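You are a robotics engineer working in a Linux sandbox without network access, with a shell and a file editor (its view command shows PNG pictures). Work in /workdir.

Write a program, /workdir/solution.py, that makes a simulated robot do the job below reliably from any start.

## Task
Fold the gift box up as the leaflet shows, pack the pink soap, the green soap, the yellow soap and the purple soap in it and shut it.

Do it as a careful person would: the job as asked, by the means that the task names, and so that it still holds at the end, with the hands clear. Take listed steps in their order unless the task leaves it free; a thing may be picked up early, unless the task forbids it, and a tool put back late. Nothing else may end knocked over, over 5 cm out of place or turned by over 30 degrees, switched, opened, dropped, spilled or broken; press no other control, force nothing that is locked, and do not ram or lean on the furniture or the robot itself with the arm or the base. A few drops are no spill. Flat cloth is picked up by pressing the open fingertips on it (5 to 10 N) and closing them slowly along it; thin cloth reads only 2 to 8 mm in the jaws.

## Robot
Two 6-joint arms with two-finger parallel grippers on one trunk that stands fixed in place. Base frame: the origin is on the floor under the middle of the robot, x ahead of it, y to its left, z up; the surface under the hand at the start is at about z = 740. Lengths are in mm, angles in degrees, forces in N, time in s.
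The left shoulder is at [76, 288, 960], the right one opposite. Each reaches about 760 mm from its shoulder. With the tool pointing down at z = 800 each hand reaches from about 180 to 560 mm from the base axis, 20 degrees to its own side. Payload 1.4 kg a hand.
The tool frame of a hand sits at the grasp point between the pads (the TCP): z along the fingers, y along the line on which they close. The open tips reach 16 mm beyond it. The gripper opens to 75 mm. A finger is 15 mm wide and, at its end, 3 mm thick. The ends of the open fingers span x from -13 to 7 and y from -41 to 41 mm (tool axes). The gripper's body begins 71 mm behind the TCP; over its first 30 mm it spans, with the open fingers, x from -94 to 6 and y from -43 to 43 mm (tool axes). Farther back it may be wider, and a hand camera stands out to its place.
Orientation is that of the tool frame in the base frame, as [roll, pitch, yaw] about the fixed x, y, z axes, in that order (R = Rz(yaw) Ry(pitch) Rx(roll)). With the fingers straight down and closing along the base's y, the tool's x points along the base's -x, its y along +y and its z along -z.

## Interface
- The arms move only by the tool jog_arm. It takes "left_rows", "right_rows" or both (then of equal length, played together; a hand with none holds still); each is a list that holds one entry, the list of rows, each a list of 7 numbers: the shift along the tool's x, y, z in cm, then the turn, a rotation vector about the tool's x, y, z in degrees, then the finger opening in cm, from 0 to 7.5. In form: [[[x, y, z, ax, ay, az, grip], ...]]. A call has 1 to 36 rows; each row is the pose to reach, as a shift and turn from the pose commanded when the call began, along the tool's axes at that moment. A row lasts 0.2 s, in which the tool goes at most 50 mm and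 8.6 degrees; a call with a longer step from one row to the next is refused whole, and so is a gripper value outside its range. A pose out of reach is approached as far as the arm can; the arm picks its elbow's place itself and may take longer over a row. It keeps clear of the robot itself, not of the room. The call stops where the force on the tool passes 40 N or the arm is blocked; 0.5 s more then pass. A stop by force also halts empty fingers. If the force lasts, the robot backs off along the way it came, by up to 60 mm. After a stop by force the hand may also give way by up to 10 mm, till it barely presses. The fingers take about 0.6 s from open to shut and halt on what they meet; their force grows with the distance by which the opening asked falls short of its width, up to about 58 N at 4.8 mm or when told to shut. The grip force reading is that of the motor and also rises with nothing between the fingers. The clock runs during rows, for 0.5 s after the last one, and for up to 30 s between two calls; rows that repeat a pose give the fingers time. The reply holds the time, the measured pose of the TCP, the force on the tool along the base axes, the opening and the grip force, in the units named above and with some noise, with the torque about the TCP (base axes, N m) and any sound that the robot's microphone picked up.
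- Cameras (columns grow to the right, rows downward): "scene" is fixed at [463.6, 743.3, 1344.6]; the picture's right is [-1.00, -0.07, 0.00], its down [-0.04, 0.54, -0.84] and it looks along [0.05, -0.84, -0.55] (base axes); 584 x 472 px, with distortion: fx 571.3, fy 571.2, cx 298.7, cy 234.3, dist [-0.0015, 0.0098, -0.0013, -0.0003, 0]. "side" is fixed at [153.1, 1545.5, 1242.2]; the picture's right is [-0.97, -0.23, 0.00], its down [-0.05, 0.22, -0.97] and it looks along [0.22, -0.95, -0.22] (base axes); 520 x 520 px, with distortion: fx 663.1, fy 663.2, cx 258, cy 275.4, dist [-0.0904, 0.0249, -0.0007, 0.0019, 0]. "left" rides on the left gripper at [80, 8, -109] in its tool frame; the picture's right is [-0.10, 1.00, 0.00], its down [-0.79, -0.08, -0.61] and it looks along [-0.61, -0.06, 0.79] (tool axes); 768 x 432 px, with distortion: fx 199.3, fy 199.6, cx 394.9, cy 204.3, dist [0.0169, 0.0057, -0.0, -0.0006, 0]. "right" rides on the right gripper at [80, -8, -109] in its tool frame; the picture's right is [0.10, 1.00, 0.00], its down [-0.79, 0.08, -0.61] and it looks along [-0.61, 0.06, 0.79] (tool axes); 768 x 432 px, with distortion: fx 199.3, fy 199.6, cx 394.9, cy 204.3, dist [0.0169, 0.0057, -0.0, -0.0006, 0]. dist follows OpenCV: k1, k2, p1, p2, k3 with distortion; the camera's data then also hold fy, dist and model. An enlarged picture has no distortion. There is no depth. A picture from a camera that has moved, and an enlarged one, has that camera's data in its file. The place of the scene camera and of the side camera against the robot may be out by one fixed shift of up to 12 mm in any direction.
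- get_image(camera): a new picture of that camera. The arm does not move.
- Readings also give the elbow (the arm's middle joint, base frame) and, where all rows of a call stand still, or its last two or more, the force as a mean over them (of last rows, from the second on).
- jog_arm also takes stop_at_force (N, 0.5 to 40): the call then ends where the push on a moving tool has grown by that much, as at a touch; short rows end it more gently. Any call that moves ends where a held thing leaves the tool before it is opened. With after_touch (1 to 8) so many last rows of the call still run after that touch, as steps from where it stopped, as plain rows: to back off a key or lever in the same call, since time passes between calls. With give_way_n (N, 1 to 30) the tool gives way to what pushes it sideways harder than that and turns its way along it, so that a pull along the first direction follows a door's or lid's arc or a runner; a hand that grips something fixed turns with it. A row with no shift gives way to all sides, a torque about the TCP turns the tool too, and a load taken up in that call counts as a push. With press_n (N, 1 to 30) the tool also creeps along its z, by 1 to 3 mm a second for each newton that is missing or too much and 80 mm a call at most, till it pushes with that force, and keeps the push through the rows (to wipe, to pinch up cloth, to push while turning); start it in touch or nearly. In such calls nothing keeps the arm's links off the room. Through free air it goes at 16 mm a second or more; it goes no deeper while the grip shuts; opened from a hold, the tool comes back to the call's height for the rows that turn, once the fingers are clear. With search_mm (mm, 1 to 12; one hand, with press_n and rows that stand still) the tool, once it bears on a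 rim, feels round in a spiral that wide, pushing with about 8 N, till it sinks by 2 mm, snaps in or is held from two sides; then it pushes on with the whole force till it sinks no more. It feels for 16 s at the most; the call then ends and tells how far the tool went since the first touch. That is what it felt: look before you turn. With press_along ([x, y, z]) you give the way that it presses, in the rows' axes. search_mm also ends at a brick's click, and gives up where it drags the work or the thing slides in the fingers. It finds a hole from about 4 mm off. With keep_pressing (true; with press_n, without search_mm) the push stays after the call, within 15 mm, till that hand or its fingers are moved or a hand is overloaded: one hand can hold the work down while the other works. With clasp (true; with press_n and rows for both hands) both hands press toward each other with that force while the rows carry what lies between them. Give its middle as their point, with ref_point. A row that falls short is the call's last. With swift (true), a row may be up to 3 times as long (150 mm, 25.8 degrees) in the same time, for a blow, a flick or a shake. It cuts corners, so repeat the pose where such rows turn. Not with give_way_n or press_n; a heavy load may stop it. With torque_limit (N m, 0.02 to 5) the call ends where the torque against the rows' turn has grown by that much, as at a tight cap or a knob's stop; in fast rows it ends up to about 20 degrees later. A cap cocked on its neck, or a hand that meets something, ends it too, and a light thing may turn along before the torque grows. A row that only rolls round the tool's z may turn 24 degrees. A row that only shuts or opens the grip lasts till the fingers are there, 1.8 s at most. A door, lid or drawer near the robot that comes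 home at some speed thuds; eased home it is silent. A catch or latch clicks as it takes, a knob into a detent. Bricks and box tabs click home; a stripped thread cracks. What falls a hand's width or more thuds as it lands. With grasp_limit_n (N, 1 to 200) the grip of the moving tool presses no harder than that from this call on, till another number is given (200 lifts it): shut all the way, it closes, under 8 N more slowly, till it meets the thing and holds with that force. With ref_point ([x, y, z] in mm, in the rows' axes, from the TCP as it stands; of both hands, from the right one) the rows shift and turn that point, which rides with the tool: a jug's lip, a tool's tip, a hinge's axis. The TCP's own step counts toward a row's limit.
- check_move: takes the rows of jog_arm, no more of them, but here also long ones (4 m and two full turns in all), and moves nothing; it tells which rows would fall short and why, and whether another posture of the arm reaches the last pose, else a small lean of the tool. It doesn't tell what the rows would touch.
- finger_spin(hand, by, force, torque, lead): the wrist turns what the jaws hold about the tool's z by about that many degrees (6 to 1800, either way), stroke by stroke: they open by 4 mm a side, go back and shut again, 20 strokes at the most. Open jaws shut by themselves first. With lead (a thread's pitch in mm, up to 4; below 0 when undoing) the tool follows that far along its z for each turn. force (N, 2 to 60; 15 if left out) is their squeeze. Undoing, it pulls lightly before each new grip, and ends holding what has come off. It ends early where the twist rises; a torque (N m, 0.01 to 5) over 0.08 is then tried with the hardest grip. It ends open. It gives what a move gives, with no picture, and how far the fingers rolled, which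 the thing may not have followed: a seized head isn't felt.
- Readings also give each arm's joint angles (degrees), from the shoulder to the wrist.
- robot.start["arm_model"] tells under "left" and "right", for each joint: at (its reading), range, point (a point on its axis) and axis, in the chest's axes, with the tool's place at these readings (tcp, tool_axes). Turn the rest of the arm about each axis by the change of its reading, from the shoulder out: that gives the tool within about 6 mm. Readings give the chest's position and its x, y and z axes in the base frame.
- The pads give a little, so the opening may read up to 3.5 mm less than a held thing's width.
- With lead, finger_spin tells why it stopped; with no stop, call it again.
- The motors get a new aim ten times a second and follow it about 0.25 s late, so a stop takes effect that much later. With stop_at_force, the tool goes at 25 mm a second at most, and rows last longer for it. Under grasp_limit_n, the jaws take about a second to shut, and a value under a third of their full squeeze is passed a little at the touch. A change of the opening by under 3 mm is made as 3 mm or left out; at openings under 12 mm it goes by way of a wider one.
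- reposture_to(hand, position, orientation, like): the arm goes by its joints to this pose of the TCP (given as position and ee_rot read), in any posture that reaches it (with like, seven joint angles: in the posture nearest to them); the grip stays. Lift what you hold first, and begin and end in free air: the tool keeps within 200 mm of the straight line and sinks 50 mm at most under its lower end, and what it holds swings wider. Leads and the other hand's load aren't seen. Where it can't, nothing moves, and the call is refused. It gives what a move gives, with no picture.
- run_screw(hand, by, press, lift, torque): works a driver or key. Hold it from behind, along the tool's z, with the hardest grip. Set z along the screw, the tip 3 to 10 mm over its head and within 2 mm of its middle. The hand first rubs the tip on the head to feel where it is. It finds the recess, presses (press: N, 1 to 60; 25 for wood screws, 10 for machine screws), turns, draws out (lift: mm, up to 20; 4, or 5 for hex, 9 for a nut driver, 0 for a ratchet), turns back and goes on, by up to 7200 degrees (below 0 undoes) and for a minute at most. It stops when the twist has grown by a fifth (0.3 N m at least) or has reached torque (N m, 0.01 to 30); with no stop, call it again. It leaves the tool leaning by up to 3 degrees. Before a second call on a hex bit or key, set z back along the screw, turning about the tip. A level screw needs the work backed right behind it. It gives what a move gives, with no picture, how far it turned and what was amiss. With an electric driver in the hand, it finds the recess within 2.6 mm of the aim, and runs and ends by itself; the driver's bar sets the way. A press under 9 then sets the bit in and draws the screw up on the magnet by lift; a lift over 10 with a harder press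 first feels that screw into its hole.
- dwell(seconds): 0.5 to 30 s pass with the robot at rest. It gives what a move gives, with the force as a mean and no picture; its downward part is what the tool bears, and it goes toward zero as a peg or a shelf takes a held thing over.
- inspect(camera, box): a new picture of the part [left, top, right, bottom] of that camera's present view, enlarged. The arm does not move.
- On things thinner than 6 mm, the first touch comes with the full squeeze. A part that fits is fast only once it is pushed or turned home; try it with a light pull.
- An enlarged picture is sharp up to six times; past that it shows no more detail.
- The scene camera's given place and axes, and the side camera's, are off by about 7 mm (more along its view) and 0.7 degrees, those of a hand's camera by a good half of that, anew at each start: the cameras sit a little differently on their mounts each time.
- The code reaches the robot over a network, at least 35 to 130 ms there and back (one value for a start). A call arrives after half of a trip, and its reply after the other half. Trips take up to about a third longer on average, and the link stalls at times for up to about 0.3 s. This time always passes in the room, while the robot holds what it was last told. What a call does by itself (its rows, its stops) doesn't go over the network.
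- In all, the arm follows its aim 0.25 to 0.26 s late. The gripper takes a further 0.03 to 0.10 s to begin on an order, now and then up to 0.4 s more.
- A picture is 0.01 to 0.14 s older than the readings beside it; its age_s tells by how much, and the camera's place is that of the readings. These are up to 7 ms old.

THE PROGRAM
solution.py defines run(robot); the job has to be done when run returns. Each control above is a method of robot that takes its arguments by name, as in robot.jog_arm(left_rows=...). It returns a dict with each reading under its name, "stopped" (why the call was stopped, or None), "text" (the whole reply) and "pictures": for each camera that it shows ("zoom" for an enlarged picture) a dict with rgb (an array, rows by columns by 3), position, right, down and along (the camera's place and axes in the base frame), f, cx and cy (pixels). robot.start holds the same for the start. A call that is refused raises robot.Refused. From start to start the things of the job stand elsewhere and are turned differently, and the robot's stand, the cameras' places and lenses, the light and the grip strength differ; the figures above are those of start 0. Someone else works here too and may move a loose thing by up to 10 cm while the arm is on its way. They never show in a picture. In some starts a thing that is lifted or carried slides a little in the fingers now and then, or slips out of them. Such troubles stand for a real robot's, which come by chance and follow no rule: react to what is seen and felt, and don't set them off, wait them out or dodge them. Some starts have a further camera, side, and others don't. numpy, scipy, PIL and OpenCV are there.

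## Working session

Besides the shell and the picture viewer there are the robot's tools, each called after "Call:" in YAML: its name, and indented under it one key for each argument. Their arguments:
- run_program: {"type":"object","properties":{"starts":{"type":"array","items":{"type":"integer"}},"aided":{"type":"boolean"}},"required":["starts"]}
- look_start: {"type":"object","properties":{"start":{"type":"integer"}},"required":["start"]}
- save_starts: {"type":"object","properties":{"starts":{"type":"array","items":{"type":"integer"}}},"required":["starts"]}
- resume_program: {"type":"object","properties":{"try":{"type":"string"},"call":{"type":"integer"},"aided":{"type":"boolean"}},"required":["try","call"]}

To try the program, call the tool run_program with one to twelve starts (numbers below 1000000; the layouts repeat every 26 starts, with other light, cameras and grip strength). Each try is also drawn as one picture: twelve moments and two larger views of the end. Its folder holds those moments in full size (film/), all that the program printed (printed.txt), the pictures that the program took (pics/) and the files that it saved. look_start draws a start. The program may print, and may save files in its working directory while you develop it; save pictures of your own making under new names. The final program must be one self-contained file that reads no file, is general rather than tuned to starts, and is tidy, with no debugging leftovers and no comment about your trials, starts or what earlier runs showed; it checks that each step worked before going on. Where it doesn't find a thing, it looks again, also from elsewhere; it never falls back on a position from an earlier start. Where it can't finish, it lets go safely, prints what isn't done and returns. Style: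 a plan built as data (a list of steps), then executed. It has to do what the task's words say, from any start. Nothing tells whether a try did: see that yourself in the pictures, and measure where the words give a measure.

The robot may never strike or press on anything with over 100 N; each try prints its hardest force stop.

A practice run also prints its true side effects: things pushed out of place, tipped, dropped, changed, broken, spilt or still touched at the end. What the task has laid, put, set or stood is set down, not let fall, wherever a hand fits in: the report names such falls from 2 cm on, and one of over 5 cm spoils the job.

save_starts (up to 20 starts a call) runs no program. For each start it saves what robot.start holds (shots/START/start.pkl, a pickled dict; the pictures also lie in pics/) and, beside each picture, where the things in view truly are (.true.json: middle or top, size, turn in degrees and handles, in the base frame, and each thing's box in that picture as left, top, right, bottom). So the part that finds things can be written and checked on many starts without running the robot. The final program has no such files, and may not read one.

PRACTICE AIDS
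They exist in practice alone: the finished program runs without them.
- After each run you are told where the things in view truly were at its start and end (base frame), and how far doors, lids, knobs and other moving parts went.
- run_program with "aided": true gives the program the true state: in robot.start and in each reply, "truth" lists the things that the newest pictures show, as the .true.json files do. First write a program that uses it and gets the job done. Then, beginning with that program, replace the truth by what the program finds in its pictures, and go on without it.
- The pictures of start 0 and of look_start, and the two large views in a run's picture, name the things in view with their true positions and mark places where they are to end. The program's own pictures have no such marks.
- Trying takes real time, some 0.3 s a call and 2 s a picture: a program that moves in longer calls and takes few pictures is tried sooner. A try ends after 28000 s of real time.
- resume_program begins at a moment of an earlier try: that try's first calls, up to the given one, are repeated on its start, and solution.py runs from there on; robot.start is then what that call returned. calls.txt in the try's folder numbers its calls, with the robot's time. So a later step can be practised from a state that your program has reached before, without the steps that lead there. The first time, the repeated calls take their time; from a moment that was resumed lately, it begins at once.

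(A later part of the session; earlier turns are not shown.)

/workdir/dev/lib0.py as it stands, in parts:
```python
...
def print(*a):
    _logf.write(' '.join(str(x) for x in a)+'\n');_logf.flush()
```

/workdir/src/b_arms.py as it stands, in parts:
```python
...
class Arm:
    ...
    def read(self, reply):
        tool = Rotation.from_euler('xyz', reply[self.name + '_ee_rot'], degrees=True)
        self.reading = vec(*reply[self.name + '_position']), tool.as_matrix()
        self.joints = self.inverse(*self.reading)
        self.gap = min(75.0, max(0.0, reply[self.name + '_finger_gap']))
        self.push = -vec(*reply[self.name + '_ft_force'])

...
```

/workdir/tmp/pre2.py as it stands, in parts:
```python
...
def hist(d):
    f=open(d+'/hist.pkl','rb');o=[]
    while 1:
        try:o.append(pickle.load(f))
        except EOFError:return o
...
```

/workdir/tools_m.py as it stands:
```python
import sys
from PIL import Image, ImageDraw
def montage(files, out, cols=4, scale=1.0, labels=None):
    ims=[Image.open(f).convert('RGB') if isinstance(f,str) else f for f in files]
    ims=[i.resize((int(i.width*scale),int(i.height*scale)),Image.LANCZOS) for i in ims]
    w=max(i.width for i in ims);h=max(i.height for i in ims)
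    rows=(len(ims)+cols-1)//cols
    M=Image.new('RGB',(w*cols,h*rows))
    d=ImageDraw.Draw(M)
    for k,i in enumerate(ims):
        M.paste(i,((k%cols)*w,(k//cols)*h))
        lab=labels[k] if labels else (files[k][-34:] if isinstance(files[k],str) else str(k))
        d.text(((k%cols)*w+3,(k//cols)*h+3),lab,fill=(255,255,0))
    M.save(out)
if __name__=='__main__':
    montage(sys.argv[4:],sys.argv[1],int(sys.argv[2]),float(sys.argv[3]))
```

```bash
cd /workdir && cat src/b_arms.py
```

```text
# ---------------------------------------------------------------- arms

LIMITS = np.array([[-148, 173], [-88, 118], [22, 175], [-88, 88], [2, 178], [-118, 118]])
UPPER_ARM, FOREARM, WRIST_LINK, ELBOW_BEND = 264.0, 252.3, 74.2, 13.76
WRIST = vec(-44.2, 0, -166.1)  # the wrist's middle in the tool frame
SERVO_GIVE = np.degrees(1 / vec(78, 78, 78, 10.5, 10.5, 10.5))  # degrees per N m, as read
HIDDEN_GIVE = vec(0.05, 0.05, 0.05, 0.7, 0.6, 0.5)  # degrees per N m that no reading shows
FRICTION = vec(0.12, 0.35, 0.3, 0.22, 0.22, 0.2)  # how far friction leaves a joint short
MAX_LEAD, MAX_TWIST = 105.0, 23.0  # a command farther from the hand reads as a blocked arm
TRUNK = 162.0  # the hands stay ahead of this x
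PADDING = 12.0  # the arms' links keep this much farther from each other
COMFORT = 12.0  # spare degrees, or spare pairs of mm, beyond which no pose is preferred

# An arm's errors, their usual values and their spread: joint offsets, sag under its own
# weight (degrees per N m), and shift and turn of its camera and of its foot.
USUAL_ERRORS = np.array([[0] * 6, [0, 0.05, -0.03, 0.6, 0.7, 0], [0] * 6, [0, 0, 0, 0, -0.7, 0]])
ERROR_SPREAD = np.array([[1, 1, 1, 2.5, 2.5, 2.5], [0.01, 0.03, 0.05, 0.25, 0.25, 0.1],
                         [4, 4, 4, 0.25, 0.25, 0.25], [6, 3, 2, 0.3, 0.5, 0.01]])

# Corners of a hand's body and camera in the tool frame.
HULL = np.array([(x, side * width, z) for side in (-1, 1) for x, width, z in (
    (102, 25, -90), (102, 25, -130), (-102, 75, -55), (8, 75, -50), (-44, 40, -200))], float)


def hand_balls(gap):
    """Balls (x, y, z, radius) that cover a hand, in the tool frame."""
    fingers = [(x, y + gap / 2, z, r) for x, y, z, r in (
        (0, 1, 8, 8), (-11, 3, -12, 17), (-24, 7, -38, 27), (-68, 8, -66, 24), (-14, 8, -66, 22))]
    paired = fingers + [(-72, 30, -84, 22), (-14, 30, -84, 22)]
    single = [(-44, 0, -80, 26), (-44, 0, -120, 40), (-44, 0, -166, 44), (30, 0, -115, 20), (80, 0, -109, 30)]
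    return np.array([(x, side * y, z, r) for x, y, z, r in paired for side in (-1, 1)] + single)


def placed_balls(aim):
    balls = hand_balls(aim.gap)
    return np.c_[balls[:, :3] @ aim.axes.T + aim.tcp, balls[:, 3]]


def apart(first, second):
    """The distance between two sets of balls."""
    centres = norm(first[:, None, :3] - second[None, :, :3])
    return (centres - first[:, None, 3] - second[None, :, 3]).min()


class Arm:
    """One arm's kinematics, its calibration and what it was last told."""

    def __init__(self, name, start):
        self.name = name
        self.side = 1 if name == 'right' else -1
        self.base = vec(60, -300 * self.side, 960)
        self.offset, self.sag, self.mount, self.foot = USUAL_ERRORS
        self.heading = np.zeros(6)
        self.read(start)
        eye, axes = camera_pose(start['pictures'][name])
        tcp, tool = self.reading
        self.camera = tool.T @ (eye - tcp), tool.T @ axes
        self.aim = Aim(tcp, tool, self.gap, ZERO)
        self.resume()

    def read(self, reply):
        tool = Rotation.from_euler('xyz', reply[self.name + '_ee_rot'], degrees=True)
        self.reading = vec(*reply[self.name + '_position']), tool.as_matrix()
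        self.joints = self.inverse(*self.reading)
        self.gap = min(75.0, max(0.0, reply[self.name + '_finger_gap']))
        self.push = -vec(*reply[self.name + '_ft_force'])

    def resume(self):
        """Go on from where the hand is, after the robot has dropped its command."""
        self.command = self.reading
        self.aim = self.aim.unloaded()
        self.aim = self.actual().but(gap=self.gap)

    def forward(self, joints):
        """Joint points, joint axes, TCP and tool axes for one or many sets of joint angles."""
        q = np.radians(joints)[..., None]
        yaw = self.side * q[..., 0, :]
        out, across = np.cos(yaw) * X + np.sin(yaw) * Y, np.cos(yaw) * Y - np.sin(yaw) * X

        def along(pitch):
            return np.sin(pitch) * out + np.cos(pitch) * UP

        pitch = q[..., 1, :] + q[..., 2, :] + q[..., 3, :]
        shoulder = self.base + 20 * out
        elbow = shoulder + UPPER_ARM * along(q[..., 1, :])
        fore = elbow + FOREARM * along(q[..., 1, :] + q[..., 2, :] - np.radians(ELBOW_BEND))
        wrist = fore + WRIST_LINK * along(pitch)
        unrolled = along(pitch + np.pi / 2)
        z = along(pitch) * np.sin(q[..., 4, :]) + self.side * across * np.cos(q[..., 4, :])
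        roll = self.side * q[..., 5, :]
        x = unrolled * np.cos(roll) + np.cross(z, unrolled) * np.sin(roll)
        tool = np.stack([x, np.cross(z, x), z], -1)
        points = np.stack([shoulder - 20 * out, shoulder, elbow, fore, wrist, wrist], -2)
        axes = np.stack([self.side * UP + 0 * out, across, across, across,
                         self.side * unrolled, self.side * z], -2)
        return points, axes, wrist - tool @ WRIST, tool

    def inverse(self, tcp, tool):
        """Elbow-up joint angles; out of reach, the elbow's angle falls below its limit."""
        wrist = tcp + tool @ WRIST - self.base
        yaw = np.arctan2(wrist[..., 1], wrist[..., 0])
        c, s = np.cos(yaw), np.sin(yaw)
        z = tool[..., 2]
        pitch = np.arctan2(z[..., 0] * c + z[..., 1] * s, z[..., 2]) % (2 * np.pi)
        sideways = np.arcsin(np.clip(z[..., 1] * c - z[..., 0] * s, -1, 1))
        out = norm(wrist[..., :2]) - 20 - WRIST_LINK * np.sin(pitch)
        up = wrist[..., 2] - WRIST_LINK * np.cos(pitch)
        fold = (out ** 2 + up ** 2 - UPPER_ARM ** 2 - FOREARM ** 2) / (2 * UPPER_ARM * FOREARM)
        bend = np.arccos(np.clip(fold, -1, 1))
        shoulder = np.arctan2(out, up) - np.arctan2(FOREARM * np.sin(bend),
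                                                    UPPER_ARM + FOREARM * np.cos(bend))
        elbow = bend + np.radians(ELBOW_BEND) - np.maximum(fold - 1, 0)
        unrolled = np.stack([np.cos(pitch) * c, np.cos(pitch) * s, -np.sin(pitch)], -1)
        roll = np.arctan2((np.cross(unrolled, tool[..., 0]) * z).sum(-1),
                          (unrolled * tool[..., 0]).sum(-1))
        return np.degrees(np.stack([self.side * yaw, shoulder, elbow, pitch - shoulder - elbow,
                                    np.pi / 2 - self.side * sideways, self.side * roll], -1))

    def weight(self, joints):
        """The torque of the arm's own weight at each joint."""
        points, axes, tcp, tool = self.forward(joints)
        upper, fore, wrist = np.moveaxis((points[..., 1:4, :] + points[..., 2:5, :]) / 2, -2, 0)
        torque = 0
        for last, middle, newtons in ((1, upper, 11.8), (2, fore, 9.3), (3, wrist, 4.4),
                                      (5, tcp + tool @ vec(-44, 0, -110), 8.8)):
            moment = np.cross(middle[..., None, :] - points, -UP * newtons / 1000)
            torque = torque + (moment * axes).sum(-1) * (np.arange(6) <= last)
        return torque

    def load(self, joints, aim):
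        """The joint torques with which the hand exerts an aim's force and torque."""
        points, axes, _, _ = self.forward(joints)
        moment = np.cross(aim.point[..., None, :] - points, aim.force[..., None, :]) / 1000
        return ((moment + aim.torque[..., None, :]) * axes).sum(-1)

    def true_pose(self, joints, load=0):
        """Where the tool truly is when the joints read so."""
        tcp, tool = self.forward(joints + self.offset + self.sag * self.weight(joints)
                                 - HIDDEN_GIVE * load)[2:]
        tilt = rot(self.foot[3:])
        return self.base + self.foot[:3] + tilt @ (tcp - self.base), tilt @ tool

    def joints_behind(self, picture):
        """What the joints read when the hand's camera took a picture."""
        eye, axes = camera_pose(picture)
        tool = axes @ self.camera[1].T
        return self.inverse(eye - tool @ self.camera[0], tool)

    def true_camera(self, joints):
        tcp, tool = self.true_pose(joints, self.load(joints, self.aim))
        eye, axes = self.camera
        return tcp + tool @ (eye + self.mount[:3]), tool @ rot(self.mount[3:]) @ axes

    def actual(self, at=None):
        """The present aim, moved to where the hand has truly got to."""
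        tcp, tool = self.true_pose(self.joints, self.load(self.joints, self.aim))
        at = self.aim.at if at is None else at
        return self.aim.but(point=tcp + tool @ at, axes=tool, at=at)

    def spare(self, aim):
        """How well one or many aims suit the arm: the least of its margins, at most COMFORT."""
        joints = self.inverse(aim.tcp - self.foot[:3], aim.axes)
        states = [joints]
        if aim.force.any():
            states.append(joints + self.load(joints, aim) * (SERVO_GIVE + HIDDEN_GIVE))
        states = np.array(states) - self.offset
        tcp, tool = self.forward(states)[2:]
        rearmost = tcp[..., 0] + (tool[..., 0, :] @ HULL.T).min(-1)
        margins = [np.minimum(states - LIMITS[:, 0], LIMITS[:, 1] - states).min(-1),
                   (rearmost - TRUNK) / 2, (MAX_LEAD + 8 - norm(tcp - tcp[0])) / 2]
        return np.minimum(np.min(margins, axis=(0, 1)), COMFORT)

    def balls(self, aim, padding=0):
        """Balls that cover the whole arm at an aim; those of its links may be padded."""
        points, axes, _, _ = self.forward(self.inverse(aim.tcp, aim.axes))
        links = [(*(points[link] + (points[link + 1] - points[link]) * k / count), 48 + padding)
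                 for link, count in ((1, 6), (2, 6), (3, 2)) for k in range(count)]
        housings = [(*points[2], 48 + 2.5 * padding), (*(points[4] - 60 * self.side * axes[4]), 44)]
        return np.vstack([links, housings, placed_balls(aim)])

    def joints_at(self, aim):
        """What the joints read at an aim, and the torques they bear there."""
        tilt = rot(self.foot[3:]).T
        aim = aim.placed(self.base - tilt @ (self.base + self.foot[:3]), tilt)
        joints = self.inverse(aim.tcp, aim.axes)
        load = self.load(joints, aim)
        return joints - self.offset - self.sag * self.weight(joints) + HIDDEN_GIVE * load, load

    def aim_at(self, joints, gap=75.0):
        return Aim(*self.forward(joints)[2:], gap, ZERO)

    def lifted(self, aim, height):
        """An aim raised to a height over the table, or as far as the arm gets."""
        for rise in np.arange(TABLE + height - aim.point[2], 0, -10):
            if self.spare(aim.shifted(UP * rise)) > 2:
                return aim.shifted(UP * rise)
        return aim

    def arc(self, goal, height):
        """A way to a goal: up to a height over the table, across by the joints and down."""
        ends = [self.lifted(aim, height) for aim in (self.aim.unloaded(), goal)]
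        first, last = (self.inverse(aim.tcp, aim.axes) for aim in ends)
        across = []
        for joints in np.linspace(first, last, 3 + int(abs(last - first).max() / 12))[1:-1]:
            while self.forward(joints)[2][2] < TABLE + height + TIP[2]:
                joints[1] -= 1
            aim = self.aim_at(joints, goal.gap)
            rearmost = aim.tcp[0] + (HULL @ aim.axes[0]).min()
            across.append(aim.shifted(X * max(0, TRUNK + 20 - rearmost)))
        return [ends[0], *across, ends[1], goal]

    def within_limits(self, joints, at):
        """Joint angles within their limits that keep a point of the tool in place, if not its axes."""
        def pose(angles):
            tcp, tool = self.forward(angles)[2:]
            return np.r_[tcp + tool @ at, 45 * tool.ravel()]

        low, high = (LIMITS + [-1, 1]).T
        clipped, wanted = np.clip(joints, low, high), pose(joints)
        if (clipped == joints).all():
            return joints
        return least_squares(lambda angles: pose(angles) - wanted, clipped, bounds=(low, high),
                             method='dogbox', xtol=1e-4).x

    def commands(self, way, step, turn):
        """Poses to command, one a row, that take the hand through the aims of a way."""
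        poses = []
        before, _ = self.joints_at(self.aim.unloaded())
        for goal in way:
            start = self.aim
            count = max(1, norm(goal.point - start.tcp - start.axes @ goal.at) / step,
                        norm(rotation_vector(start.axes.T @ goal.axes)) / turn,
                        norm(goal.force - start.force) / 7,
                        abs(goal.gap - start.gap) / step / 1.2 if goal.gap else 0)
            for part in np.linspace(0, 1, int(np.ceil(count)) + 1)[1:]:
                aim = start.toward(goal, part)
                free, _ = self.joints_at(aim.unloaded())
                beyond = np.maximum(LIMITS[:, 0] - free, free - LIMITS[:, 1]).max()
                if beyond > (14 if aim.force.any() else 30):
                    raise Setback(f'a pose is out of reach of the {self.name} arm')
                self.heading = np.where(abs(free - before) > 0.03, np.sign(free - before),
                                        self.heading)
                before = free
                lead = self.load(free + self.offset, aim) * (SERVO_GIVE + HIDDEN_GIVE)
                (here, there), (tool, turned) = self.forward(np.stack([free, free + lead]))[2:]
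                lead /= max(1, norm(there - here) / MAX_LEAD,
                            norm(rotation_vector(tool.T @ turned)) / MAX_TWIST)
                told = self.within_limits(free + lead + FRICTION * self.heading, aim.at)
                poses.append((*self.forward(told)[2:], aim.gap))
            self.aim = goal
        return self.within_row_limits(poses)

    def within_row_limits(self, poses):
        rows = []
        tcp, tool = self.command
        for next_tcp, next_tool, gap in poses:
            turn = rotation_vector(tool.T @ next_tool)
            count = int(max(norm(next_tcp - tcp) / 47, norm(turn) / 8.2)) + 1
            rows += [(tcp + (next_tcp - tcp) * k / count, tool @ rot(turn * k / count), gap)
                     for k in range(1, count + 1)]
            tcp, tool = next_tcp, next_tool
        return rows


class Body:
    """The robot's two arms, moved by aims in the base frame."""

    def __init__(self, robot):
        self.robot = robot
        self.arms = [Arm(name, robot.start) for name in ('left', 'right')]
        self.clicks = 0

    def other(self, arm):
        return self.arms[arm is self.arms[0]]

    def take_in(self, reply):
        for arm in self.arms:
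            arm.read(reply)
        heard = reply['text'].partition('heard:')[2].partition('\n')[0]
        self.clicks += heard.count('click')
        dev.reply(self, reply)  #D

    def wait(self, seconds):
        self.take_in(self.robot.dwell(seconds=seconds))

    def move(self, ways, step=12, turn=5, **options):
        """Take the hands through their ways together, by so many mm and degrees a row."""
        aims = {arm: arm.aim for arm in ways}
        try:
            rows = {arm: arm.commands(way, step, turn) for arm, way in ways.items()}
        except Setback:
            for arm in ways:
                arm.aim = aims[arm]
            raise
        length = max(map(len, rows.values()))
        for first in range(0, length, 36):
            self.play({arm: (poses + poses[-1:] * (length - len(poses)))[first:first + 36]
                       for arm, poses in rows.items()}, options)

    def play(self, poses, options):
        """Have the robot go through some rows of poses."""
        def row(arm, point, axes, gap):
            tcp, tool = arm.command
            return [*(tool.T @ (point - tcp) / 10).tolist(), *rotation_vector(tool.T @ axes).tolist(),
                    float(np.clip(gap, 0, 75)) / 10]

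        rows = {arm.name + '_rows': [[row(arm, *pose) for pose in poses[arm]]] for arm in poses}
        try:
            reply = self.robot.jog_arm(**rows, **options)
        except self.robot.Refused as refusal:
            for arm in poses:
                arm.aim = arm.actual().unloaded().but(gap=arm.gap)
            raise Setback(f'a move was refused ({refusal})') from refusal
        for arm in poses:
            arm.command = poses[arm][-1][:2]
        self.take_in(reply)
        if reply['stopped'] or 'out of reach' in reply['text']:
            for arm in poses:
                arm.resume()
            trouble = Slip if 'held thing left' in reply['text'] else Setback
            raise trouble(f"the arm stopped ({reply['stopped'] or 'out of reach'})")

    def settle(self, arm):
        """In free air, make up for what friction has left over."""
        for _ in range(3):
            if norm(arm.actual().point - arm.aim.point) < 1.8:
                break
            arm.command = arm.forward(arm.joints + FRICTION * arm.heading)[2:]
            short = arm.joints_at(arm.aim)[0] - arm.joints
            arm.heading = np.where(abs(short) > 0.15, np.sign(short), arm.heading)
            self.move({arm: [arm.aim] * 2})
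        dev.log('    settled', arm.name, _, arm.actual().point - arm.aim.point)  #D

    def let_go(self, arm, gap):
        """Ease off where the hand has got to, open it so wide and draw it back."""
        for opening in (arm.aim.gap, gap):
            arm.aim = arm.aim.but(point=arm.actual(TIP).point, at=TIP, axes=arm.actual().axes)
            options = {'grasp_limit_n': 200} if opening == gap else {}
            self.move({arm: [arm.aim.unloaded().but(gap=opening)]}, **options)
        self.move({arm: [arm.aim.drawn_back(50)]}, step=25)
```

```bash
cd /workdir && cat src/g_planner.py src/e_table.py src/a_geometry.py; cat tmp/ed.py
```

```text
# ---------------------------------------------------------------- choosing how and where

DOABLE, FAIR, GOOD = 3.0, 4.5, 8.0  # the rating that will do, and those the box is moved for
GRID = np.stack(np.mgrid[260:661:20, -140:421:20, -180:180:10], -1).astype(float)
NEW_GRIP = 300.0  # taking hold of the box counts as much as sliding it this far


@dataclass(frozen=True, eq=False)
class Way:
    """How a hand could do its part of a step.

    aims are its most telling poses in the box frame, the first of them in free air.
    From detail the step makes all the others. Unless an arm is named, either may do it.
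    """
    cost: float
    aims: list
    detail: tuple
    arm: Arm = None


class Hand:
    """An arm that does its part of a step, with aims given in the box frame."""

    def __init__(self, work, arm, way):
        self.work, self.arm, self.way = work, arm, way
        self.frame = placement(work.box.pose)

    def placed(self, aims):
        return [aim.placed(*self.frame) for aim in aims]

    def follow(self, *aims, **options):
        self.work.move({self.arm: self.placed(aims)}, **options)

    def follow_with(self, other, others_aims, *aims, **options):
        ways = {self.arm: self.placed(aims), other.arm: other.placed(others_aims)}
        self.work.move(ways, **options)

    def tie(self, aim, turn=False):
        """Move the frame so that the hand is at this aim just where it has got to."""
        actual = self.arm.actual(aim.at)
        axes = actual.axes @ aim.axes.T if turn else self.frame[1]
        self.frame = actual.point - axes @ aim.point, axes
        self.arm.aim = actual if turn else actual.but(axes=self.arm.aim.axes)

    def press(self, aim):
        """Land gently on something and then take up the aim's force."""
        light = aim.but(force=aim.force * 3 / norm(aim.force), torque=ZERO)
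        self.follow(aim.unloaded().shifted(-2 * light.force), aim.unloaded(), light, light, aim, step=15)

    def grasp(self, aim):
        """Take a wall of the box between the fingers."""
        self.follow(aim.but(gap=self.arm.aim.gap))
        self.follow(*[aim] * 4, grasp_limit_n=45)

    def let_go(self, gap=30.0):
        self.work.let_go(self.arm, gap)


def rating(work, arm, way, poses):
    """How well a way suits an arm with the box at each of some poses."""
    values = np.full(len(poses), COMFORT)
    for aim in way.aims[::-1]:
        alive = np.flatnonzero(values > 0)
        if alive.size:
            origin, axes = placement(poses[alive])
            balls = placed_balls(aim)
            middles = origin[:, None] + balls[:, :3] @ np.swapaxes(axes, 1, 2)
            margins = [values[alive], arm.spare(aim.placed(origin, axes)),
                       work.table.clearance(middles, balls[:, 3]).min(1) / 2]
            if aim.force[2] < 0:
                margins.append(work.table.footing(middles[:, :2]).min(1) + 8)
            values[alive] = np.min(margins, axis=0)
    return values


def clear_ways(box, ways):
    """The ways on which the hand's body comes up to the box without touching it."""
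    points = np.pad(Box(ZERO, box.angles).points() - UP * TABLE, ((0, 0), (0, 1)))
    return [way for way in ways
            if all(apart(placed_balls(aim)[6:], points) > 0 for aim in way.aims[:2])]


def castings(work, step):
    """Each choice of arms for a step, as a list of (arm, the ways of its part)."""
    for parts in step.options(work):
        parts = [clear_ways(work.box, ways) for ways in parts]
        for arms in itertools.permutations(work.arms, len(parts)):
            own = [[way for way in ways if way.arm in (None, arm)] for arm, ways in zip(arms, parts)]
            if all(own):
                yield list(zip(arms, own))


def best_ways(work, step, pose, least):
    """The best list of (arm, way) for a step with the box at a pose, or None."""
    best, best_value = None, -np.inf
    for casting in castings(work, step):
        ranked = []
        for arm, ways in casting:
            rated = [(value - way.cost, arm, way) for way in ways
                     if (value := rating(work, arm, way, pose[None])[0]) >= least]
            ranked.append([(value, (arm, way), np.vstack([
                arm.balls(aim.placed(*placement(pose)), PADDING) for aim in way.aims]))
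                for value, arm, way in sorted(rated, key=lambda entry: -entry[0])[:16]])
        for entries in itertools.product(*ranked):
            values, choice, balls = zip(*entries)
            if sum(values) + 10 <= best_value:
                continue
            room = min(apart(*balls) / 2, 20) if len(balls) == 2 else 20
            if room >= least and sum(values) + room / 2 > best_value:
                best, best_value = choice, sum(values) + room / 2
    return best


def suitability(work, step, poses, least):
    """At which poses of the box each hand of a step has a way that is rated so well."""
    suited = np.zeros(len(poses), bool)
    for casting in castings(work, step):
        alive = ~suited
        if len(casting) == 2:
            alive &= casting[0][0].side * cos_sin(poses[:, 2])[0] > 0.2
        for arm, ways in casting:
            wanting = alive.copy()
            for way in sorted(ways, key=lambda way: way.cost)[:40]:
                wanting[wanting] = rating(work, arm, way, poses[wanting]) < least
            alive &= ~wanting
        suited |= alive
    return suited


def tolls(work, poses, start):
    """What it costs to slide the box through each pose; infinite where it must not be."""
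    def measures(part):
        origins, axes = placement(part)
        points = origins[:, None] + outline @ np.swapaxes(axes, 1, 2)
        footing = np.minimum(work.table.footing(origins), work.table.footing(points.mean(1)) + 10)
        return work.table.clearance(points).min(1), footing, (work.table.footing(points) < 0).mean(1)

    outline = Box(ZERO, work.box.angles).points()[::4] - UP * TABLE
    room, footing, overhang = np.hstack([measures(part) for part in np.array_split(poses, 20)])
    allowed = (room >= min(10, room[start])) & (footing >= min(45, footing[start]))
    return np.where(allowed, 1 + np.maximum(30 - room, 0) / 6 + 4 * overhang, np.inf)


def slides(toll, turning):
    """All slides between neighbouring poses of the grid: from, to and at what cost."""
    index = np.arange(toll.size).reshape(GRID.shape[:3])
    padded = np.pad(index, ((1, 1), (1, 1), (0, 0)), mode='edge')
    edges = []
    for step in itertools.product((-1, 0, 1), (-1, 0, 1), (-1, 0, 1) if turning else (0,)):
        target = np.roll(padded, step, (0, 1, 2))[1:-1, 1:-1].ravel()
        cost = (toll + toll[target]) / 2 * (norm(vec(20, 20, 22) * step) + 1)
        edges.append(np.c_[index.ravel(), target, cost][np.isfinite(cost)])
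    return np.unique(np.vstack(edges), axis=0).T


def first_leg(work, steps, later, mover, least):
    """Find the best place for one of some steps and for later ones, and the first hold on the way.

    Gives the arm, its way and the poses through which it is to slide the box, or None.
    """
    poses = GRID.reshape(-1, 3)
    start = norm(poses - vec(*work.box.pose[:2], wrapped(work.box.pose[2]))).argmin()
    poses = poses + work.box.pose - poses[start]
    toll = tolls(work, poses, start)
    allowed = np.flatnonzero(np.isfinite(toll))
    sources, targets, costs = slides(toll, mover.turning)
    holds = [(arm, way) for (arm, ways), in castings(work, mover) for way in ways]
    edges = []
    for layer, (arm, way) in enumerate(holds, 1):
        rated = np.zeros(len(poses))
        rated[allowed] = rating(work, arm, way, poses[allowed])
        held = np.flatnonzero((rated > least) | (rated > DOABLE) & (norm(poses - poses[start]) < 40))
        inside = np.isin(sources, held) & np.isin(targets, held)
        shift = layer * len(poses)
        price = NEW_GRIP / 2 + 8 * (way.cost + COMFORT - rated[held])
        edges += [np.c_[sources + shift, targets + shift, costs][inside], np.c_[held, held + shift, price]]
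    sources, targets, costs = np.vstack(edges).T
    size = (len(holds) + 1) * len(poses)
    graph = sparse.csr_matrix((costs, (sources.astype(int), targets.astype(int))), (size, size))
    costs, before = dijkstra(graph, False, start, True)
    goals = np.flatnonzero(np.isfinite(costs[:len(poses)]) & (costs[:len(poses)] > 0))
    count = np.zeros(len(poses))
    count[goals] = sum(suitability(work, step, poses[goals], least).astype(int) for step in steps)
    goals = np.flatnonzero(count)
    count[goals] += sum(0.7 * suitability(work, step, poses[goals], least) for step in later)
    around = ndimage.uniform_filter(count.reshape(GRID.shape[:3]), 3, mode=('nearest', 'nearest', 'wrap'))
    values = costs[goals] + 100 * toll[goals] - NEW_GRIP * around.ravel()[goals]
    refused = []
    for goal in goals[values.argsort()]:
        if len(refused) > 25 or any(norm(poses[goal] - pose) < 35 for pose in refused):
            continue
        if any(best_ways(work, step, poses[goal], least) for step in steps):
            path = [goal]
            while path[0] != start:
                path.insert(0, before[path[0]])
            leg = np.array(list(itertools.takewhile(lambda node: node >= len(poses), path[1:])))
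            dev.log('  route to', poses[goal], 'holds', sum(node < len(poses) for node in path) - 1, 'suits', count[goal], 'of', len(goals), 'refused', len(refused))  #D
            return *holds[leg[0] // len(poses) - 1], poses[leg % len(poses)]
        refused.append(poses[goal])
    return None


# ---------------------------------------------------------------- the table

CELL = 6.0
MAP_CORNER = vec(100, -560, TABLE)
MAP = MAP_CORNER + CELL * np.dstack([*np.mgrid[:150, :220], np.zeros((150, 220))])


def cell_of(points):
    """Indices of the map's cells, and of their layers if heights are given."""
    count = points.shape[-1]
    index = np.rint((points - MAP_CORNER[:count]) / CELL).astype(int)
    return tuple(np.moveaxis(np.clip(index, 0, [149, 219, 69][:count]), -1, 0))


class Table:
    """Where the mat is bare, where it ends and how high other things on it may stand."""

    def __init__(self, views, box):
        seen, green, bright = np.zeros((3, *MAP.shape[:2]))
        for view in views:
            pixels = view.pixels(MAP)
            shown = view.covers(MAP) & (sample(view.clear, pixels) > 0.99)
            shown &= view.eye[2] - TABLE > 0.35 * norm(MAP - view.eye)
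            red, middle, blue = np.moveaxis(sample(view.rgb, pixels), 2, 0)
            mat = shown & (middle > 1.2 * red + 2) & (middle > blue)
            if mat.any():
                seen += shown
                green += mat
                bright += shown & (red > 1.15 * np.median(middle[mat]))
        under = np.zeros(seen.shape, bool)
        under[cell_of(box.points()[:, :2])] = True
        under = ndimage.binary_dilation(under, iterations=3)
        bare = ndimage.binary_opening(green > 0.3 * seen)
        patches, _ = ndimage.label(bare | under)
        bare &= patches == np.median(patches[under])
        top = np.zeros(seen.shape, np.uint8)
        cv2.fillConvexPoly(top, cv2.convexHull(cv2.findNonZero(bare.astype(np.uint8))), 1)
        self.inland = CELL * (ndimage.distance_transform_edt(top)
                              - ndimage.distance_transform_edt(1 - top)) + 12
        before = (np.cumsum(top, axis=0) < 3) & top.any(0) & (MAP[..., 0] > TRUNK - 12)
        taken = ndimage.binary_opening(~(bare | under | before), border_value=1)
        tall = ndimage.binary_closing(taken & (bright > 0.4 * seen), iterations=2)
        self.height = taken * (24 + 2 * CELL * ndimage.distance_transform_edt(tall))
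        self.room = CELL * ndimage.distance_transform_edt(
            CELL * np.arange(70) >= self.height[..., None]).astype(np.float32)

    def footing(self, points):
        """How far some points lie within the table's edge."""
        return self.inland[cell_of(points[..., :2])]

    def clearance(self, points, radius=0):
        """How far some balls stay from everything on the table but the box."""
        return self.room[cell_of(points)] - radius
"""Fold a roll-end gift box, pack four soaps in it and shut it.

The flat blank serves as a target to calibrate both arms and the cameras. From then on a
hinged model of the box is fitted to the pictures before and after every move. PLAN, near
the end of this file, lists the steps. Each step says when it counts as done and in which
ways the hands could do it; the box is slid to a better place when none is in reach.

The joints are soft, so every pose that is asked for also names the force that the hand
is to exert there, and the command is placed that much beyond it.

Lengths are in mm, angles in degrees, forces in N and torques in N m. The box frame has
its origin under the middle of the base, x to the right side and y toward the lid.
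"""
import itertools
from collections import Counter
from contextlib import suppress
from dataclasses import dataclass, field, replace

import cv2
import numpy as np
from scipy import ndimage, signal, sparse
from scipy.optimize import least_squares
from scipy.sparse.csgraph import dijkstra
from scipy.spatial.transform import Rotation


class Setback(Exception):
    """A move did not go as planned; the step may be tried again."""


class Slip(Setback):
    """What was between the fingers has left them."""


class Stuck(Exception):
    """The job cannot be carried on."""


# ---------------------------------------------------------------- geometry

TABLE = 740.0
X, Y, UP = np.eye(3)
ZERO = np.zeros(3)
DOWN = np.diag([-1.0, 1.0, -1.0])  # tool axes with the fingers down, closing along y
TIP = np.array([0.0, 0.0, 16.0])  # the end of the fingers in the tool frame


def vec(*values):
    return np.array(values, float)


def norm(v):
    return np.linalg.norm(v, axis=-1)


def cos_sin(angle):
    return np.cos(np.radians(angle)), np.sin(np.radians(angle))


def rot(vector):
    """Rotation matrix of a rotation vector."""
    return cv2.Rodrigues(np.radians(np.asarray(vector, float)))[0]


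def rotation_vector(matrix):
    return Rotation.from_matrix(matrix).as_rotvec(degrees=True)


def wrapped(angle):
    return (angle + 180) % 360 - 180


def tool_axes(fingers, closing):
    """Tool axes from the direction of the fingers and the line on which they close."""
    z = fingers / norm(fingers)
    y = closing - z * (closing @ z)
    y = y / norm(y)
    return np.stack([np.cross(y, z), y, z], axis=1)


def leaning(toward, lean, closing, tilt=0):
    """Axes of a hand that closes along one azimuth, with its top leaning toward another.

    tilt then swings it about its closing line.
    """
    c, s = cos_sin(toward)
    return rot(vec(-s, c, 0) * lean) @ rot(UP * (closing - 90)) @ DOWN @ rot(Y * tilt)


def placement(pose):
    """Origin and axes of one or many poses (x, y, yaw) on the table."""
    pose = np.asarray(pose, float)
    c, s = cos_sin(pose[..., 2])
    zero = np.zeros_like(c)
    axes = np.stack([c, -s, zero, s, c, zero, zero, zero, zero + 1], -1)
    return pose * [1, 1, 0] + UP * TABLE, axes.reshape(c.shape + (3, 3))


@dataclass(frozen=True, eq=False)
class Aim:
    """A hand with its tool point `at` on `point`, exerting a force and a torque there."""
    point: np.ndarray
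    axes: np.ndarray
    gap: float = 0.0
    at: np.ndarray = field(default_factory=TIP.copy)
    force: np.ndarray = field(default_factory=ZERO.copy)
    torque: np.ndarray = field(default_factory=ZERO.copy)

    @property
    def tcp(self):
        return self.point - self.axes @ self.at

    def but(self, **changes):
        return replace(self, **changes)

    def shifted(self, shift):
        return self.but(point=self.point + shift)

    def drawn_back(self, distance):
        return self.shifted(-distance * self.axes[:, 2])

    def unloaded(self):
        return self.but(force=ZERO, torque=ZERO)

    def placed(self, origin, axes):
        """The same aim seen from outside the frame that it was given in."""
        return Aim(origin + axes @ self.point, axes @ self.axes, self.gap, self.at,
                   axes @ self.force, axes @ self.torque)

    def flipped(self, flip=True):
        """The same fingertips with the hand turned half round."""
        signs = vec(-1, -1, 1) if flip else 1
        return self.but(axes=self.axes * signs, at=self.at * signs)

    def toward(self, other, part):
        def mix(name):
            return getattr(self, name) * (1 - part) + getattr(other, name) * part

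        axes = self.axes @ rot(rotation_vector(self.axes.T @ other.axes) * part)
        gap = mix('gap') if other.gap else 0.0
        return Aim(mix('point'), axes, gap, mix('at'), mix('force'), mix('torque'))
def _p(p): return '/workdir/'+(p if '.' in p else 'src/'+p+'.py')
def sub(p,*pairs):
    p=_p(p);s=open(p).read()
    for a,b in zip(pairs[::2],pairs[1::2]):
        assert s.count(a)>=1,(p,a);s=s.replace(a,b)
    open(p,'w').write(s)
def between(p,a,b,new):
    p=_p(p);s=open(p).read();i=s.index(a);j=s.index(b,i+1) if b else len(s);open(p,'w').write(s[:i]+new+s[j:])
```

```bash
cd /workdir && awk '$1>=990 && $1<=1270' runs/070_start91/log.txt | cut -c1-250 | grep -v spotted | head -70
```

```text
 991   look [183, 184] 524 0.82 [31] [506.4  43.7 132.8] w+=56 err [-1.6 -5.3 -1.2] fe+:90
 991 == fold the right wing up [506.4  43.7 132.8] real 1661
 991   way right [False] cost 0.0 rating [12.]
 994   look [185, 186] 506 0.81 [] [506.5  43.4 132.8]  err [-1.5 -5.6 -1.2] fe+:90
1000     settled right 2 [0.8 0.2 2.3]
1002     down r lag [-2 1 0] F [1 -4 -19] g 75.0 tip [75 179 1] z [-2 0 -57]  
1009     held r lag [0 -0 -0] F [-1 1 -17] g 22.4 tip [48 180 7] z [17 0 -55] w+=162 
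1014   look [187, 188] 603 0.84 [19] [506.   43.2 132.7] w+=93 err [-1.  -6.8 -1.3] fe+:90
1016 MARK 5 front=89 top=74 inner=102 s+=89 s-=89 fe+=85 fe-=74 be+=92 be-=86 w+=93 w-=92
1016 == fold the flap up [506.   43.2 132.7] real 1699
1016   way right [False] cost 0.0 rating [6.8]
1021   look [189, 190] 598 0.85 [] [506.7  42.2 132.7]  err [-0.3 -7.8 -1.3] 
1026     settled right 2 [1.2 1.  0.1]
1028     down r lag [-2 1 1] F [-0 -3 -21] g 74.4 tip [2 231 1] z [0 -2 -57]  
1029     TEXT right hand out of reach, approached as far as the arm can: row 2 (row 2: the arm would meet the robot's body; short by 4.0 mm and 1.0 degrees)
1029 SETBACK the arm stopped (out of reach)
1038   look [191, 192] 908 0.88 [98] [478.3  21.  131.3] flap=-1 err [-1.7 -6.  -0.7] fe+:90
1038 == fold the flap up [478.3  21.  131.3] real 1731
1038   way right [True] cost 0.0 rating [12.]
1045     TEXT stopped in row 23 (right hand): the force on the tool passed its limit at 40 N (the readings are from after the stop); the commanded pose is now the measured one
1045 SETBACK the arm stopped (stopped in row 23 (right hand): the force on the tool passed its limit at 40 N (the readings are from after the stop); the commanded pose is now the measured one)
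1052   look [193, 194] 899 0.88 [104] [478.4  20.9 131.4] flap=-1 err [-1.6 -6.1 -0.6] fe+:90
1052 == fold the flap up [478.4  20.9 131.4] real 1747
1052   way right [True] cost 0.0 rating [12.]
1059   look [195, 196] 639 0.86 [] [477.4  21.  131.2]  err [-2.6 -6.  -0.8] inner:87
1062     settled right 0 [0.1 0.5 1.2]
1064     down r lag [-2 -1 1] F [1 -2 -20] g 74.4 tip [2 233 1] z [0 -2 -57]  
1066     squeezed r lag [-1 1 1] F [1 -5 -27] g 64.4 tip [1 229 0] z [0 -2 -57] flap=0 
1073     held r lag [1 -5 -3] F [1 -5 -28] g 59.2 tip [-1 231 18] z [-0 23 -52] flap=40 
1076   look [197, 198] 708 0.85 [32] [477.1  20.3 131.3] flap=18 err [-1.9 -6.7 -0.7] top:92
1076 == fold the flap up [477.1  20.3 131.3] real 1786
1076   way right [True] cost 0.0 rating [12.]
1080   look [199, 200] 667 0.87 [] [477.4  20.2 131.1]  err [-1.6 -6.8 -0.9] inner:87
1084     settled right 2 [-0.   0.5  1. ]
1086     down r lag [-1 1 1] F [1 -0 -21] g 74.4 tip [1 229 1] z [0 -2 -57]  
1088     squeezed r lag [-1 1 -0] F [2 -5 -25] g 66.0 tip [1 227 2] z [0 -2 -57] flap=20 
1096     held r lag [2 -20 -5] F [2 -7 -24] g 44.8 tip [-2 229 16] z [-0 25 -51] flap=62 
1100   look [201, 202] 706 0.87 [10] [481.   23.  131.3] flap=32 err [-2.  -7.  -0.7] top:92
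1100 == fold the flap up [481.   23.  131.3] real 1829
1100   way right [True] cost 0.0 rating [12.]
1104   look [203, 204] 705 0.88 [] [481.2  23.1 131.3]  err [-1.8 -6.9 -0.7] inner:87
1109     settled right 2 [-2.6 -1.4 -1.7]
1112     down r lag [-0 -0 1] F [-1 -4 -20] g 74.4 tip [0 226 1] z [0 -2 -57]  
1114     squeezed r lag [-2 3 -0] F [0 -4 -27] g 61.6 tip [3 221 2] z [0 -2 -57] flap=41 
1122     held r lag [1 -7 -3] F [1 -8 -27] g 34.4 tip [-1 217 12] z [1 23 -52] flap=106 
1126   look [205, 206] 712 0.87 [61] [480.7  22.2 131.2] flap=59 err [-2.3 -6.8 -0.8] top:92
1128 MARK 6 front=89 top=78 inner=100 flap=59 s+=88 s-=88 fe+=84 fe-=75 be+=91 be-=88 w+=90 w-=90
1130 MARK 7 front=89 top=78 inner=100 flap=59 s+=88 s-=88 fe+=84 fe-=75 be+=91 be-=88 w+=90 w-=90
1130   route to [420.7 102.2 161.2] holds 1 suits 3.8 of 2633 refused 0
1130 == slide to [421. 102. 161.] [480.7  22.2 131.2] real 1905
1144   way left ['right side', 0, 0, True] cost -0.0 rating [12.]
1148   look [232, 233, 234] 926 0.87 [] [481.4  23.3 131.3]  err [-1.6 -5.7 -0.7] top:92 inner:87 fe+:90 fe-:90
1150     settled left 0 [ 0.9  0.8 -1. ]
1161   look [235, 236, 237] 731 0.81 [] [416.2 105.5 160.7]  err [-0.8 -4.5 -1.3] top:92 inner:87 fe+:90 fe-:90
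1161 == raise the back wall [416.2 105.5 160.7] real 1946
1167   way left [270, 0] cost 0.0 rating [12.]
1167   way right [270, 0] cost 0.0 rating [12.]
1176   look [238, 239, 240] 938 0.81 [] [415.8 106.8 160.8]  err [-1.2 -3.2 -1.2] top:92 inner:87 fe+:90 fe-:90
1181     settled left 2 [-1.7  0.2 -1.2]
1182     settled right 0 [-0.2 -0.1 -0.2]
1202     up r lag [3 4 -1] F [-1 -4 -1] g 0.0 tip [-3 58 77] z [-0 -38 -43] w-=92 back=90 lid=8 tilt 1
1218   look [241, 242] 662 0.81 [131] [417.7 108.1 161.1] back=46 lid=-1 err [-1.3 -2.9 -0.9] top:90 inner:89 fe+:90
1221 MARK 8 front=88 top=86 inner=97 back=46 flap=61 s+=88 s-=89 fe+=82 fe-=83 be+=95 be-=90 w+=90 w-=92
1221 == pack the pink soap [417.7 108.1 161.1] real 2050
1228     TEXT stopped in row 2 (right hand): the force on the tool passed its limit at 40 N (the readings are from after the stop); the commanded pose is now the measured one
1228 SETBACK the arm stopped (stopped in row 2 (right hand): the force on the tool passed its limit at 40 N (the readings are from after the stop); the commanded pose is now the measured one)
1236   look [246, 247] 653 0.82 [] [418.1 107.6 161.1]  err [-0.9 -3.4 -0.9] inner:89 fe+:90
1236 == pack the pink soap [418.1 107.6 161.1] real 2073
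1247     settled right 2 [-1.3  0.4 -0.1]
1248     round lag [-0.3  0.1 -4. ] z 754.5 F [ 2.  0. -1.] g 58.4 tilt 39 soap-tip [-2.  3.] z 754 tilt 0
```

```bash
cd /workdir && cat tmp/pre2.py; cat > tmp/stops.py <<'E'
exec(open('/workdir/tmp/pre2.py').read())
for d in sys.argv[1:]:
    H=list(hist(d))
    for i,h in enumerate(H):
        r=h['r']
        if r['stopped'] and 'force' in r['stopped'] or 'out of reach' in r['text']:
            print('##',d,r['clock'],r['stopped'] or [l for l in r['text'].split('\n') if 'out of' in l])
            for g in H[i-2:i+2]:
                q=g['r']
                for k,n in enumerate(('left','right')):
                    a=g['arms'][k]
                    print('  ',q['clock'],n,q[n+'_position'],'F',q[n+'_ft_force'],'j',a['joints'].round(),'aim',a['aim']['point'].round(),'elb',q[n+'_elbow'])
E
python3 tmp/stops.py runs/070_start91; grep -n -A1 "1045\.\|1228\." runs/070_start91/calls.txt | cut -c1-400 | head
```

```text
import glob,pickle,json,time,sys
class _D:
    def __getattr__(s,n): return lambda *a,**k:None
dev=_D()
for f in sorted(glob.glob('/workdir/src/[a-y]_*.py')): exec(compile(open(f).read(),f,'exec'))
np.set_printoptions(suppress=True,precision=1,linewidth=200)
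sys.path.insert(0,'/workdir')
from tools_m import montage
from PIL import Image
def overlay(view,box,k=1):
    im=(255*(np.clip(view.rgb,0,255)/255)**.8).astype(np.uint8);im[view.clear<.5]=im[view.clear<.5]//2+np.array([0,0,70],np.uint8)
    im=cv2.resize(im,None,fx=k,fy=k)
    f=view.edges(box.panels(),EVERY_EDGE,1.6,3) if box is not None else None
    if f:
        for u,c in zip(view.pixels(f[1]),f[-1]): cv2.circle(im,tuple(np.round((u+.5)*k-.5).astype(int)),1,(0,255,0) if c>.55 else (255,0,0),-1)
    return Image.fromarray(im)
def truebox(truth):
    TN={'lid flap':'flap','right lid wing':'right wing','left lid wing':'left wing'}
    A={TN.get(t['name'][9:],t['name'][9:]):t['now'] for t in truth if 'now' in t and t['name'].startswith('gift')}
    P=[vec(*t['centre'][:2],t['yaw']) for t in truth if t['name']=='gift box']
    return Box(P[0] if P else None,A)
def loadview(d,n):
    v=pickle.load(open(f'{d}/v{n:03d}.pkl','rb'));pic={**v['pic'],'rgb':cv2.imdecode(v['pic']['rgb'],1)}
    w=View(pic,v['eye'],v['axes'],v['balls'],v['slack']);w.meta=v;w.raw=pic['rgb'];return w
def hist(d):
    f=open(d+'/hist.pkl','rb');o=[]
    while 1:
        try:o.append(pickle.load(f))
        except EOFError:return o
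def start_of(d): return pickle.load(open('/workdir/shots/%d/start.pkl'%(int(d.split('start')[1].split('_')[0].strip('/'))%26),'rb'))
TRUE={0:(457,23,77),1:(432,251,0),2:(391,85,-64),3:(444,163,23),4:(421,198,48),5:(440,179,-9),6:(402,166,21),7:(490,179,-90),8:(437,77,-89),9:(417,64,5),10:(470,127,79),11:(577,180,41),12:(432,240,-13),13:(454,32,5),14:(505,203,132),15:(499,68,-8),16:(532,185,-67),17:(481,248,95),18:(452,226,32),19:(477,80,-42),20:(494,29,-27),21:(415,97,-96),22:(401,130,-90),23:(475,98,102),24:(502,113,-23),25:(475,129,-21)}
## runs/070_start91 1028.8 ["right hand out of reach, approached as far as the arm can: row 2 (row 2: the arm would meet the robot's body; short by 4.0 mm and 1.0 degrees)"]
   1025.8 left [247.8, 414.0, 971.0] F [-0.7, -0.1, -0.5] j [-40. -13. 118.  67.  90.  48.] aim [248. 417. 973.] elb [29.0, 274.0, 1217.1]
   1025.8 right [338.9, -97.4, 775.8] F [-2.2, -1.2, -0.1] j [ 43.  27. 122.  25.  90. -92.] aim [364. -89. 758.] elb [163.1, -204.0, 1195.0]
   1027.8 left [247.8, 414.0, 971.0] F [0.1, 0.2, 0.4] j [-40. -13. 118.  67.  90.  48.] aim [248. 417. 973.] elb [29.0, 274.0, 1217.1]
   1027.8 right [333.4, -96.8, 757.4] F [-2.7, -2.0, 20.9] j [ 44.  30. 123.  22.  89. -92.] aim [364. -89. 743.] elb [170.0, -196.0, 1188.9]
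   1028.8 left [247.8, 414.0, 971.0] F [-0.9, -1.0, 0.4] j [-40. -13. 118.  67.  90.  48.] aim [248. 417. 973.] elb [29.0, 274.0, 1217.1]
   1028.8 right [327.1, -99.2, 751.6] F [-1.0, -0.7, 26.6] j [ 44.  31. 123.  22.  88. -92.] aim [363. -87. 742.] elb [172.0, -193.1, 1186.9]
   1029.6 left [247.8, 414.0, 971.0] F [0.8, 0.1, 0.5] j [-40. -13. 118.  67.  90.  48.] aim [248. 417. 973.] elb [29.0, 274.0, 1217.1]
   1029.6 right [327.8, -100.0, 751.5] F [-1.1, -1.3, 27.3] j [ 44.  31. 123.  22.  88. -92.] aim [ 326. -116.  733.] elb [172.0, -193.1, 1186.9]
## runs/070_start91 1044.8 stopped in row 23 (right hand): the force on the tool passed its limit at 40 N (the readings are from after the stop); the commanded pose is now the measured one
   1031.7 left [247.8, 414.0, 971.0] F [-0.4, -0.4, -0.3] j [-40. -13. 118.  67.  90.  48.] aim [248. 417. 973.] elb [29.0, 274.0, 1217.1]
   1031.7 right [296.1, -123.9, 765.9] F [1.5, 2.4, 2.0] j [ 42.  29. 121.  37.  85. -94.] aim [ 327. -118.  783.] elb [169.9, -201.0, 1191.2]
   1038.0 left [247.8, 414.0, 971.0] F [-0.6, 0.4, 0.2] j [-40. -13. 118.  67.  90.  48.] aim [248. 417. 973.] elb [29.0, 274.0, 1217.1]
   1038.0 right [300.0, -551.1, 996.5] F [0.0, -0.3, 0.3] j [-34.  19.  82.  76. 106. -43.] aim [ 292. -535.  986.] elb [148.1, -359.1, 1209.9]
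   1044.8 left [247.8, 414.1, 971.1] F [0.0, -0.2, -0.1] j [-40. -13. 118.  67.  90.  48.] aim [248. 417. 973.] elb [29.0, 274.0, 1217.1]
   1044.8 right [246.9, -158.5, 764.8] F [0.2, -0.5, 1.6] j [ 25.  27. 129.  36.  87.  72.] aim [ 333. -107.  757.] elb [188.0, -240.0, 1194.1]
   1045.7 left [247.8, 414.1, 971.1] F [-0.1, -0.6, 0.2] j [-40. -13. 118.  67.  90.  48.] aim [248. 417. 973.] elb [29.0, 274.0, 1217.1]
   1045.7 right [246.4, -158.0, 764.6] F [0.7, -0.5, 0.8] j [ 25.  27. 129.  36.  87.  72.] aim [ 241. -169.  751.] elb [188.0, -240.0, 1194.1]
## runs/070_start91 1228.5 stopped in row 2 (right hand): the force on the tool passed its limit at 40 N (the readings are from after the stop); the commanded pose is now the measured one
   1225.9 left [247.5, 413.9, 972.7] F [0.9, -0.2, 0.7] j [-39. -13. 117.  68.  91.  49.] aim [248. 417. 973.] elb [28.9, 274.8, 1217.0]
   1225.9 right [684.9, -160.0, 823.8] F [-6.9, -2.7, -0.9] j [ 15.  74.  29.  39. 105.  18.] aim [ 696. -174.  815.] elb [324.0, -228.0, 1033.0]
   1227.6 left [247.5, 413.9, 972.7] F [1.5, -0.1, 0.8] j [-39. -13. 117.  68.  91.  49.] aim [248. 417. 973.] elb [28.9, 274.8, 1217.0]
   1227.6 right [695.3, -155.3, 789.0] F [-24.9, -6.9, 4.1] j [ 16.  81.  23.  37. 105.  18.] aim [ 704. -168.  774.] elb [330.1, -224.8, 1003.2]
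   1228.5 left [247.6, 413.9, 972.7] F [-0.2, -1.0, -0.5] j [-39. -13. 117.  68.  91.  49.] aim [248. 417. 973.] elb [28.9, 274.8, 1217.0]
   1228.5 right [684.5, -158.5, 768.1] F [10.0, 3.2, -1.3] j [ 15.  81.  27.  36. 105.  18.] aim [ 704. -168.  774.] elb [330.1, -225.0, 1002.0]
   1229.4 left [247.6, 413.9, 972.7] F [0.5, -0.4, 1.2] j [-39. -13. 117.  68.  91.  49.] aim [248. 417. 973.] elb [28.9, 274.8, 1217.0]
   1229.4 right [687.8, -156.7, 778.5] F [-10.6, -3.2, 2.2] j [ 16.  80.  26.  36. 105.  18.] aim [ 689. -172.  746.] elb [329.9, -224.9, 1006.0]
657:657 1045.7 s jog_arm
658-658 1046.5 s jog_arm
--
792:792 1228.5 s jog_arm
793-793 1229.4 s jog_arm
```

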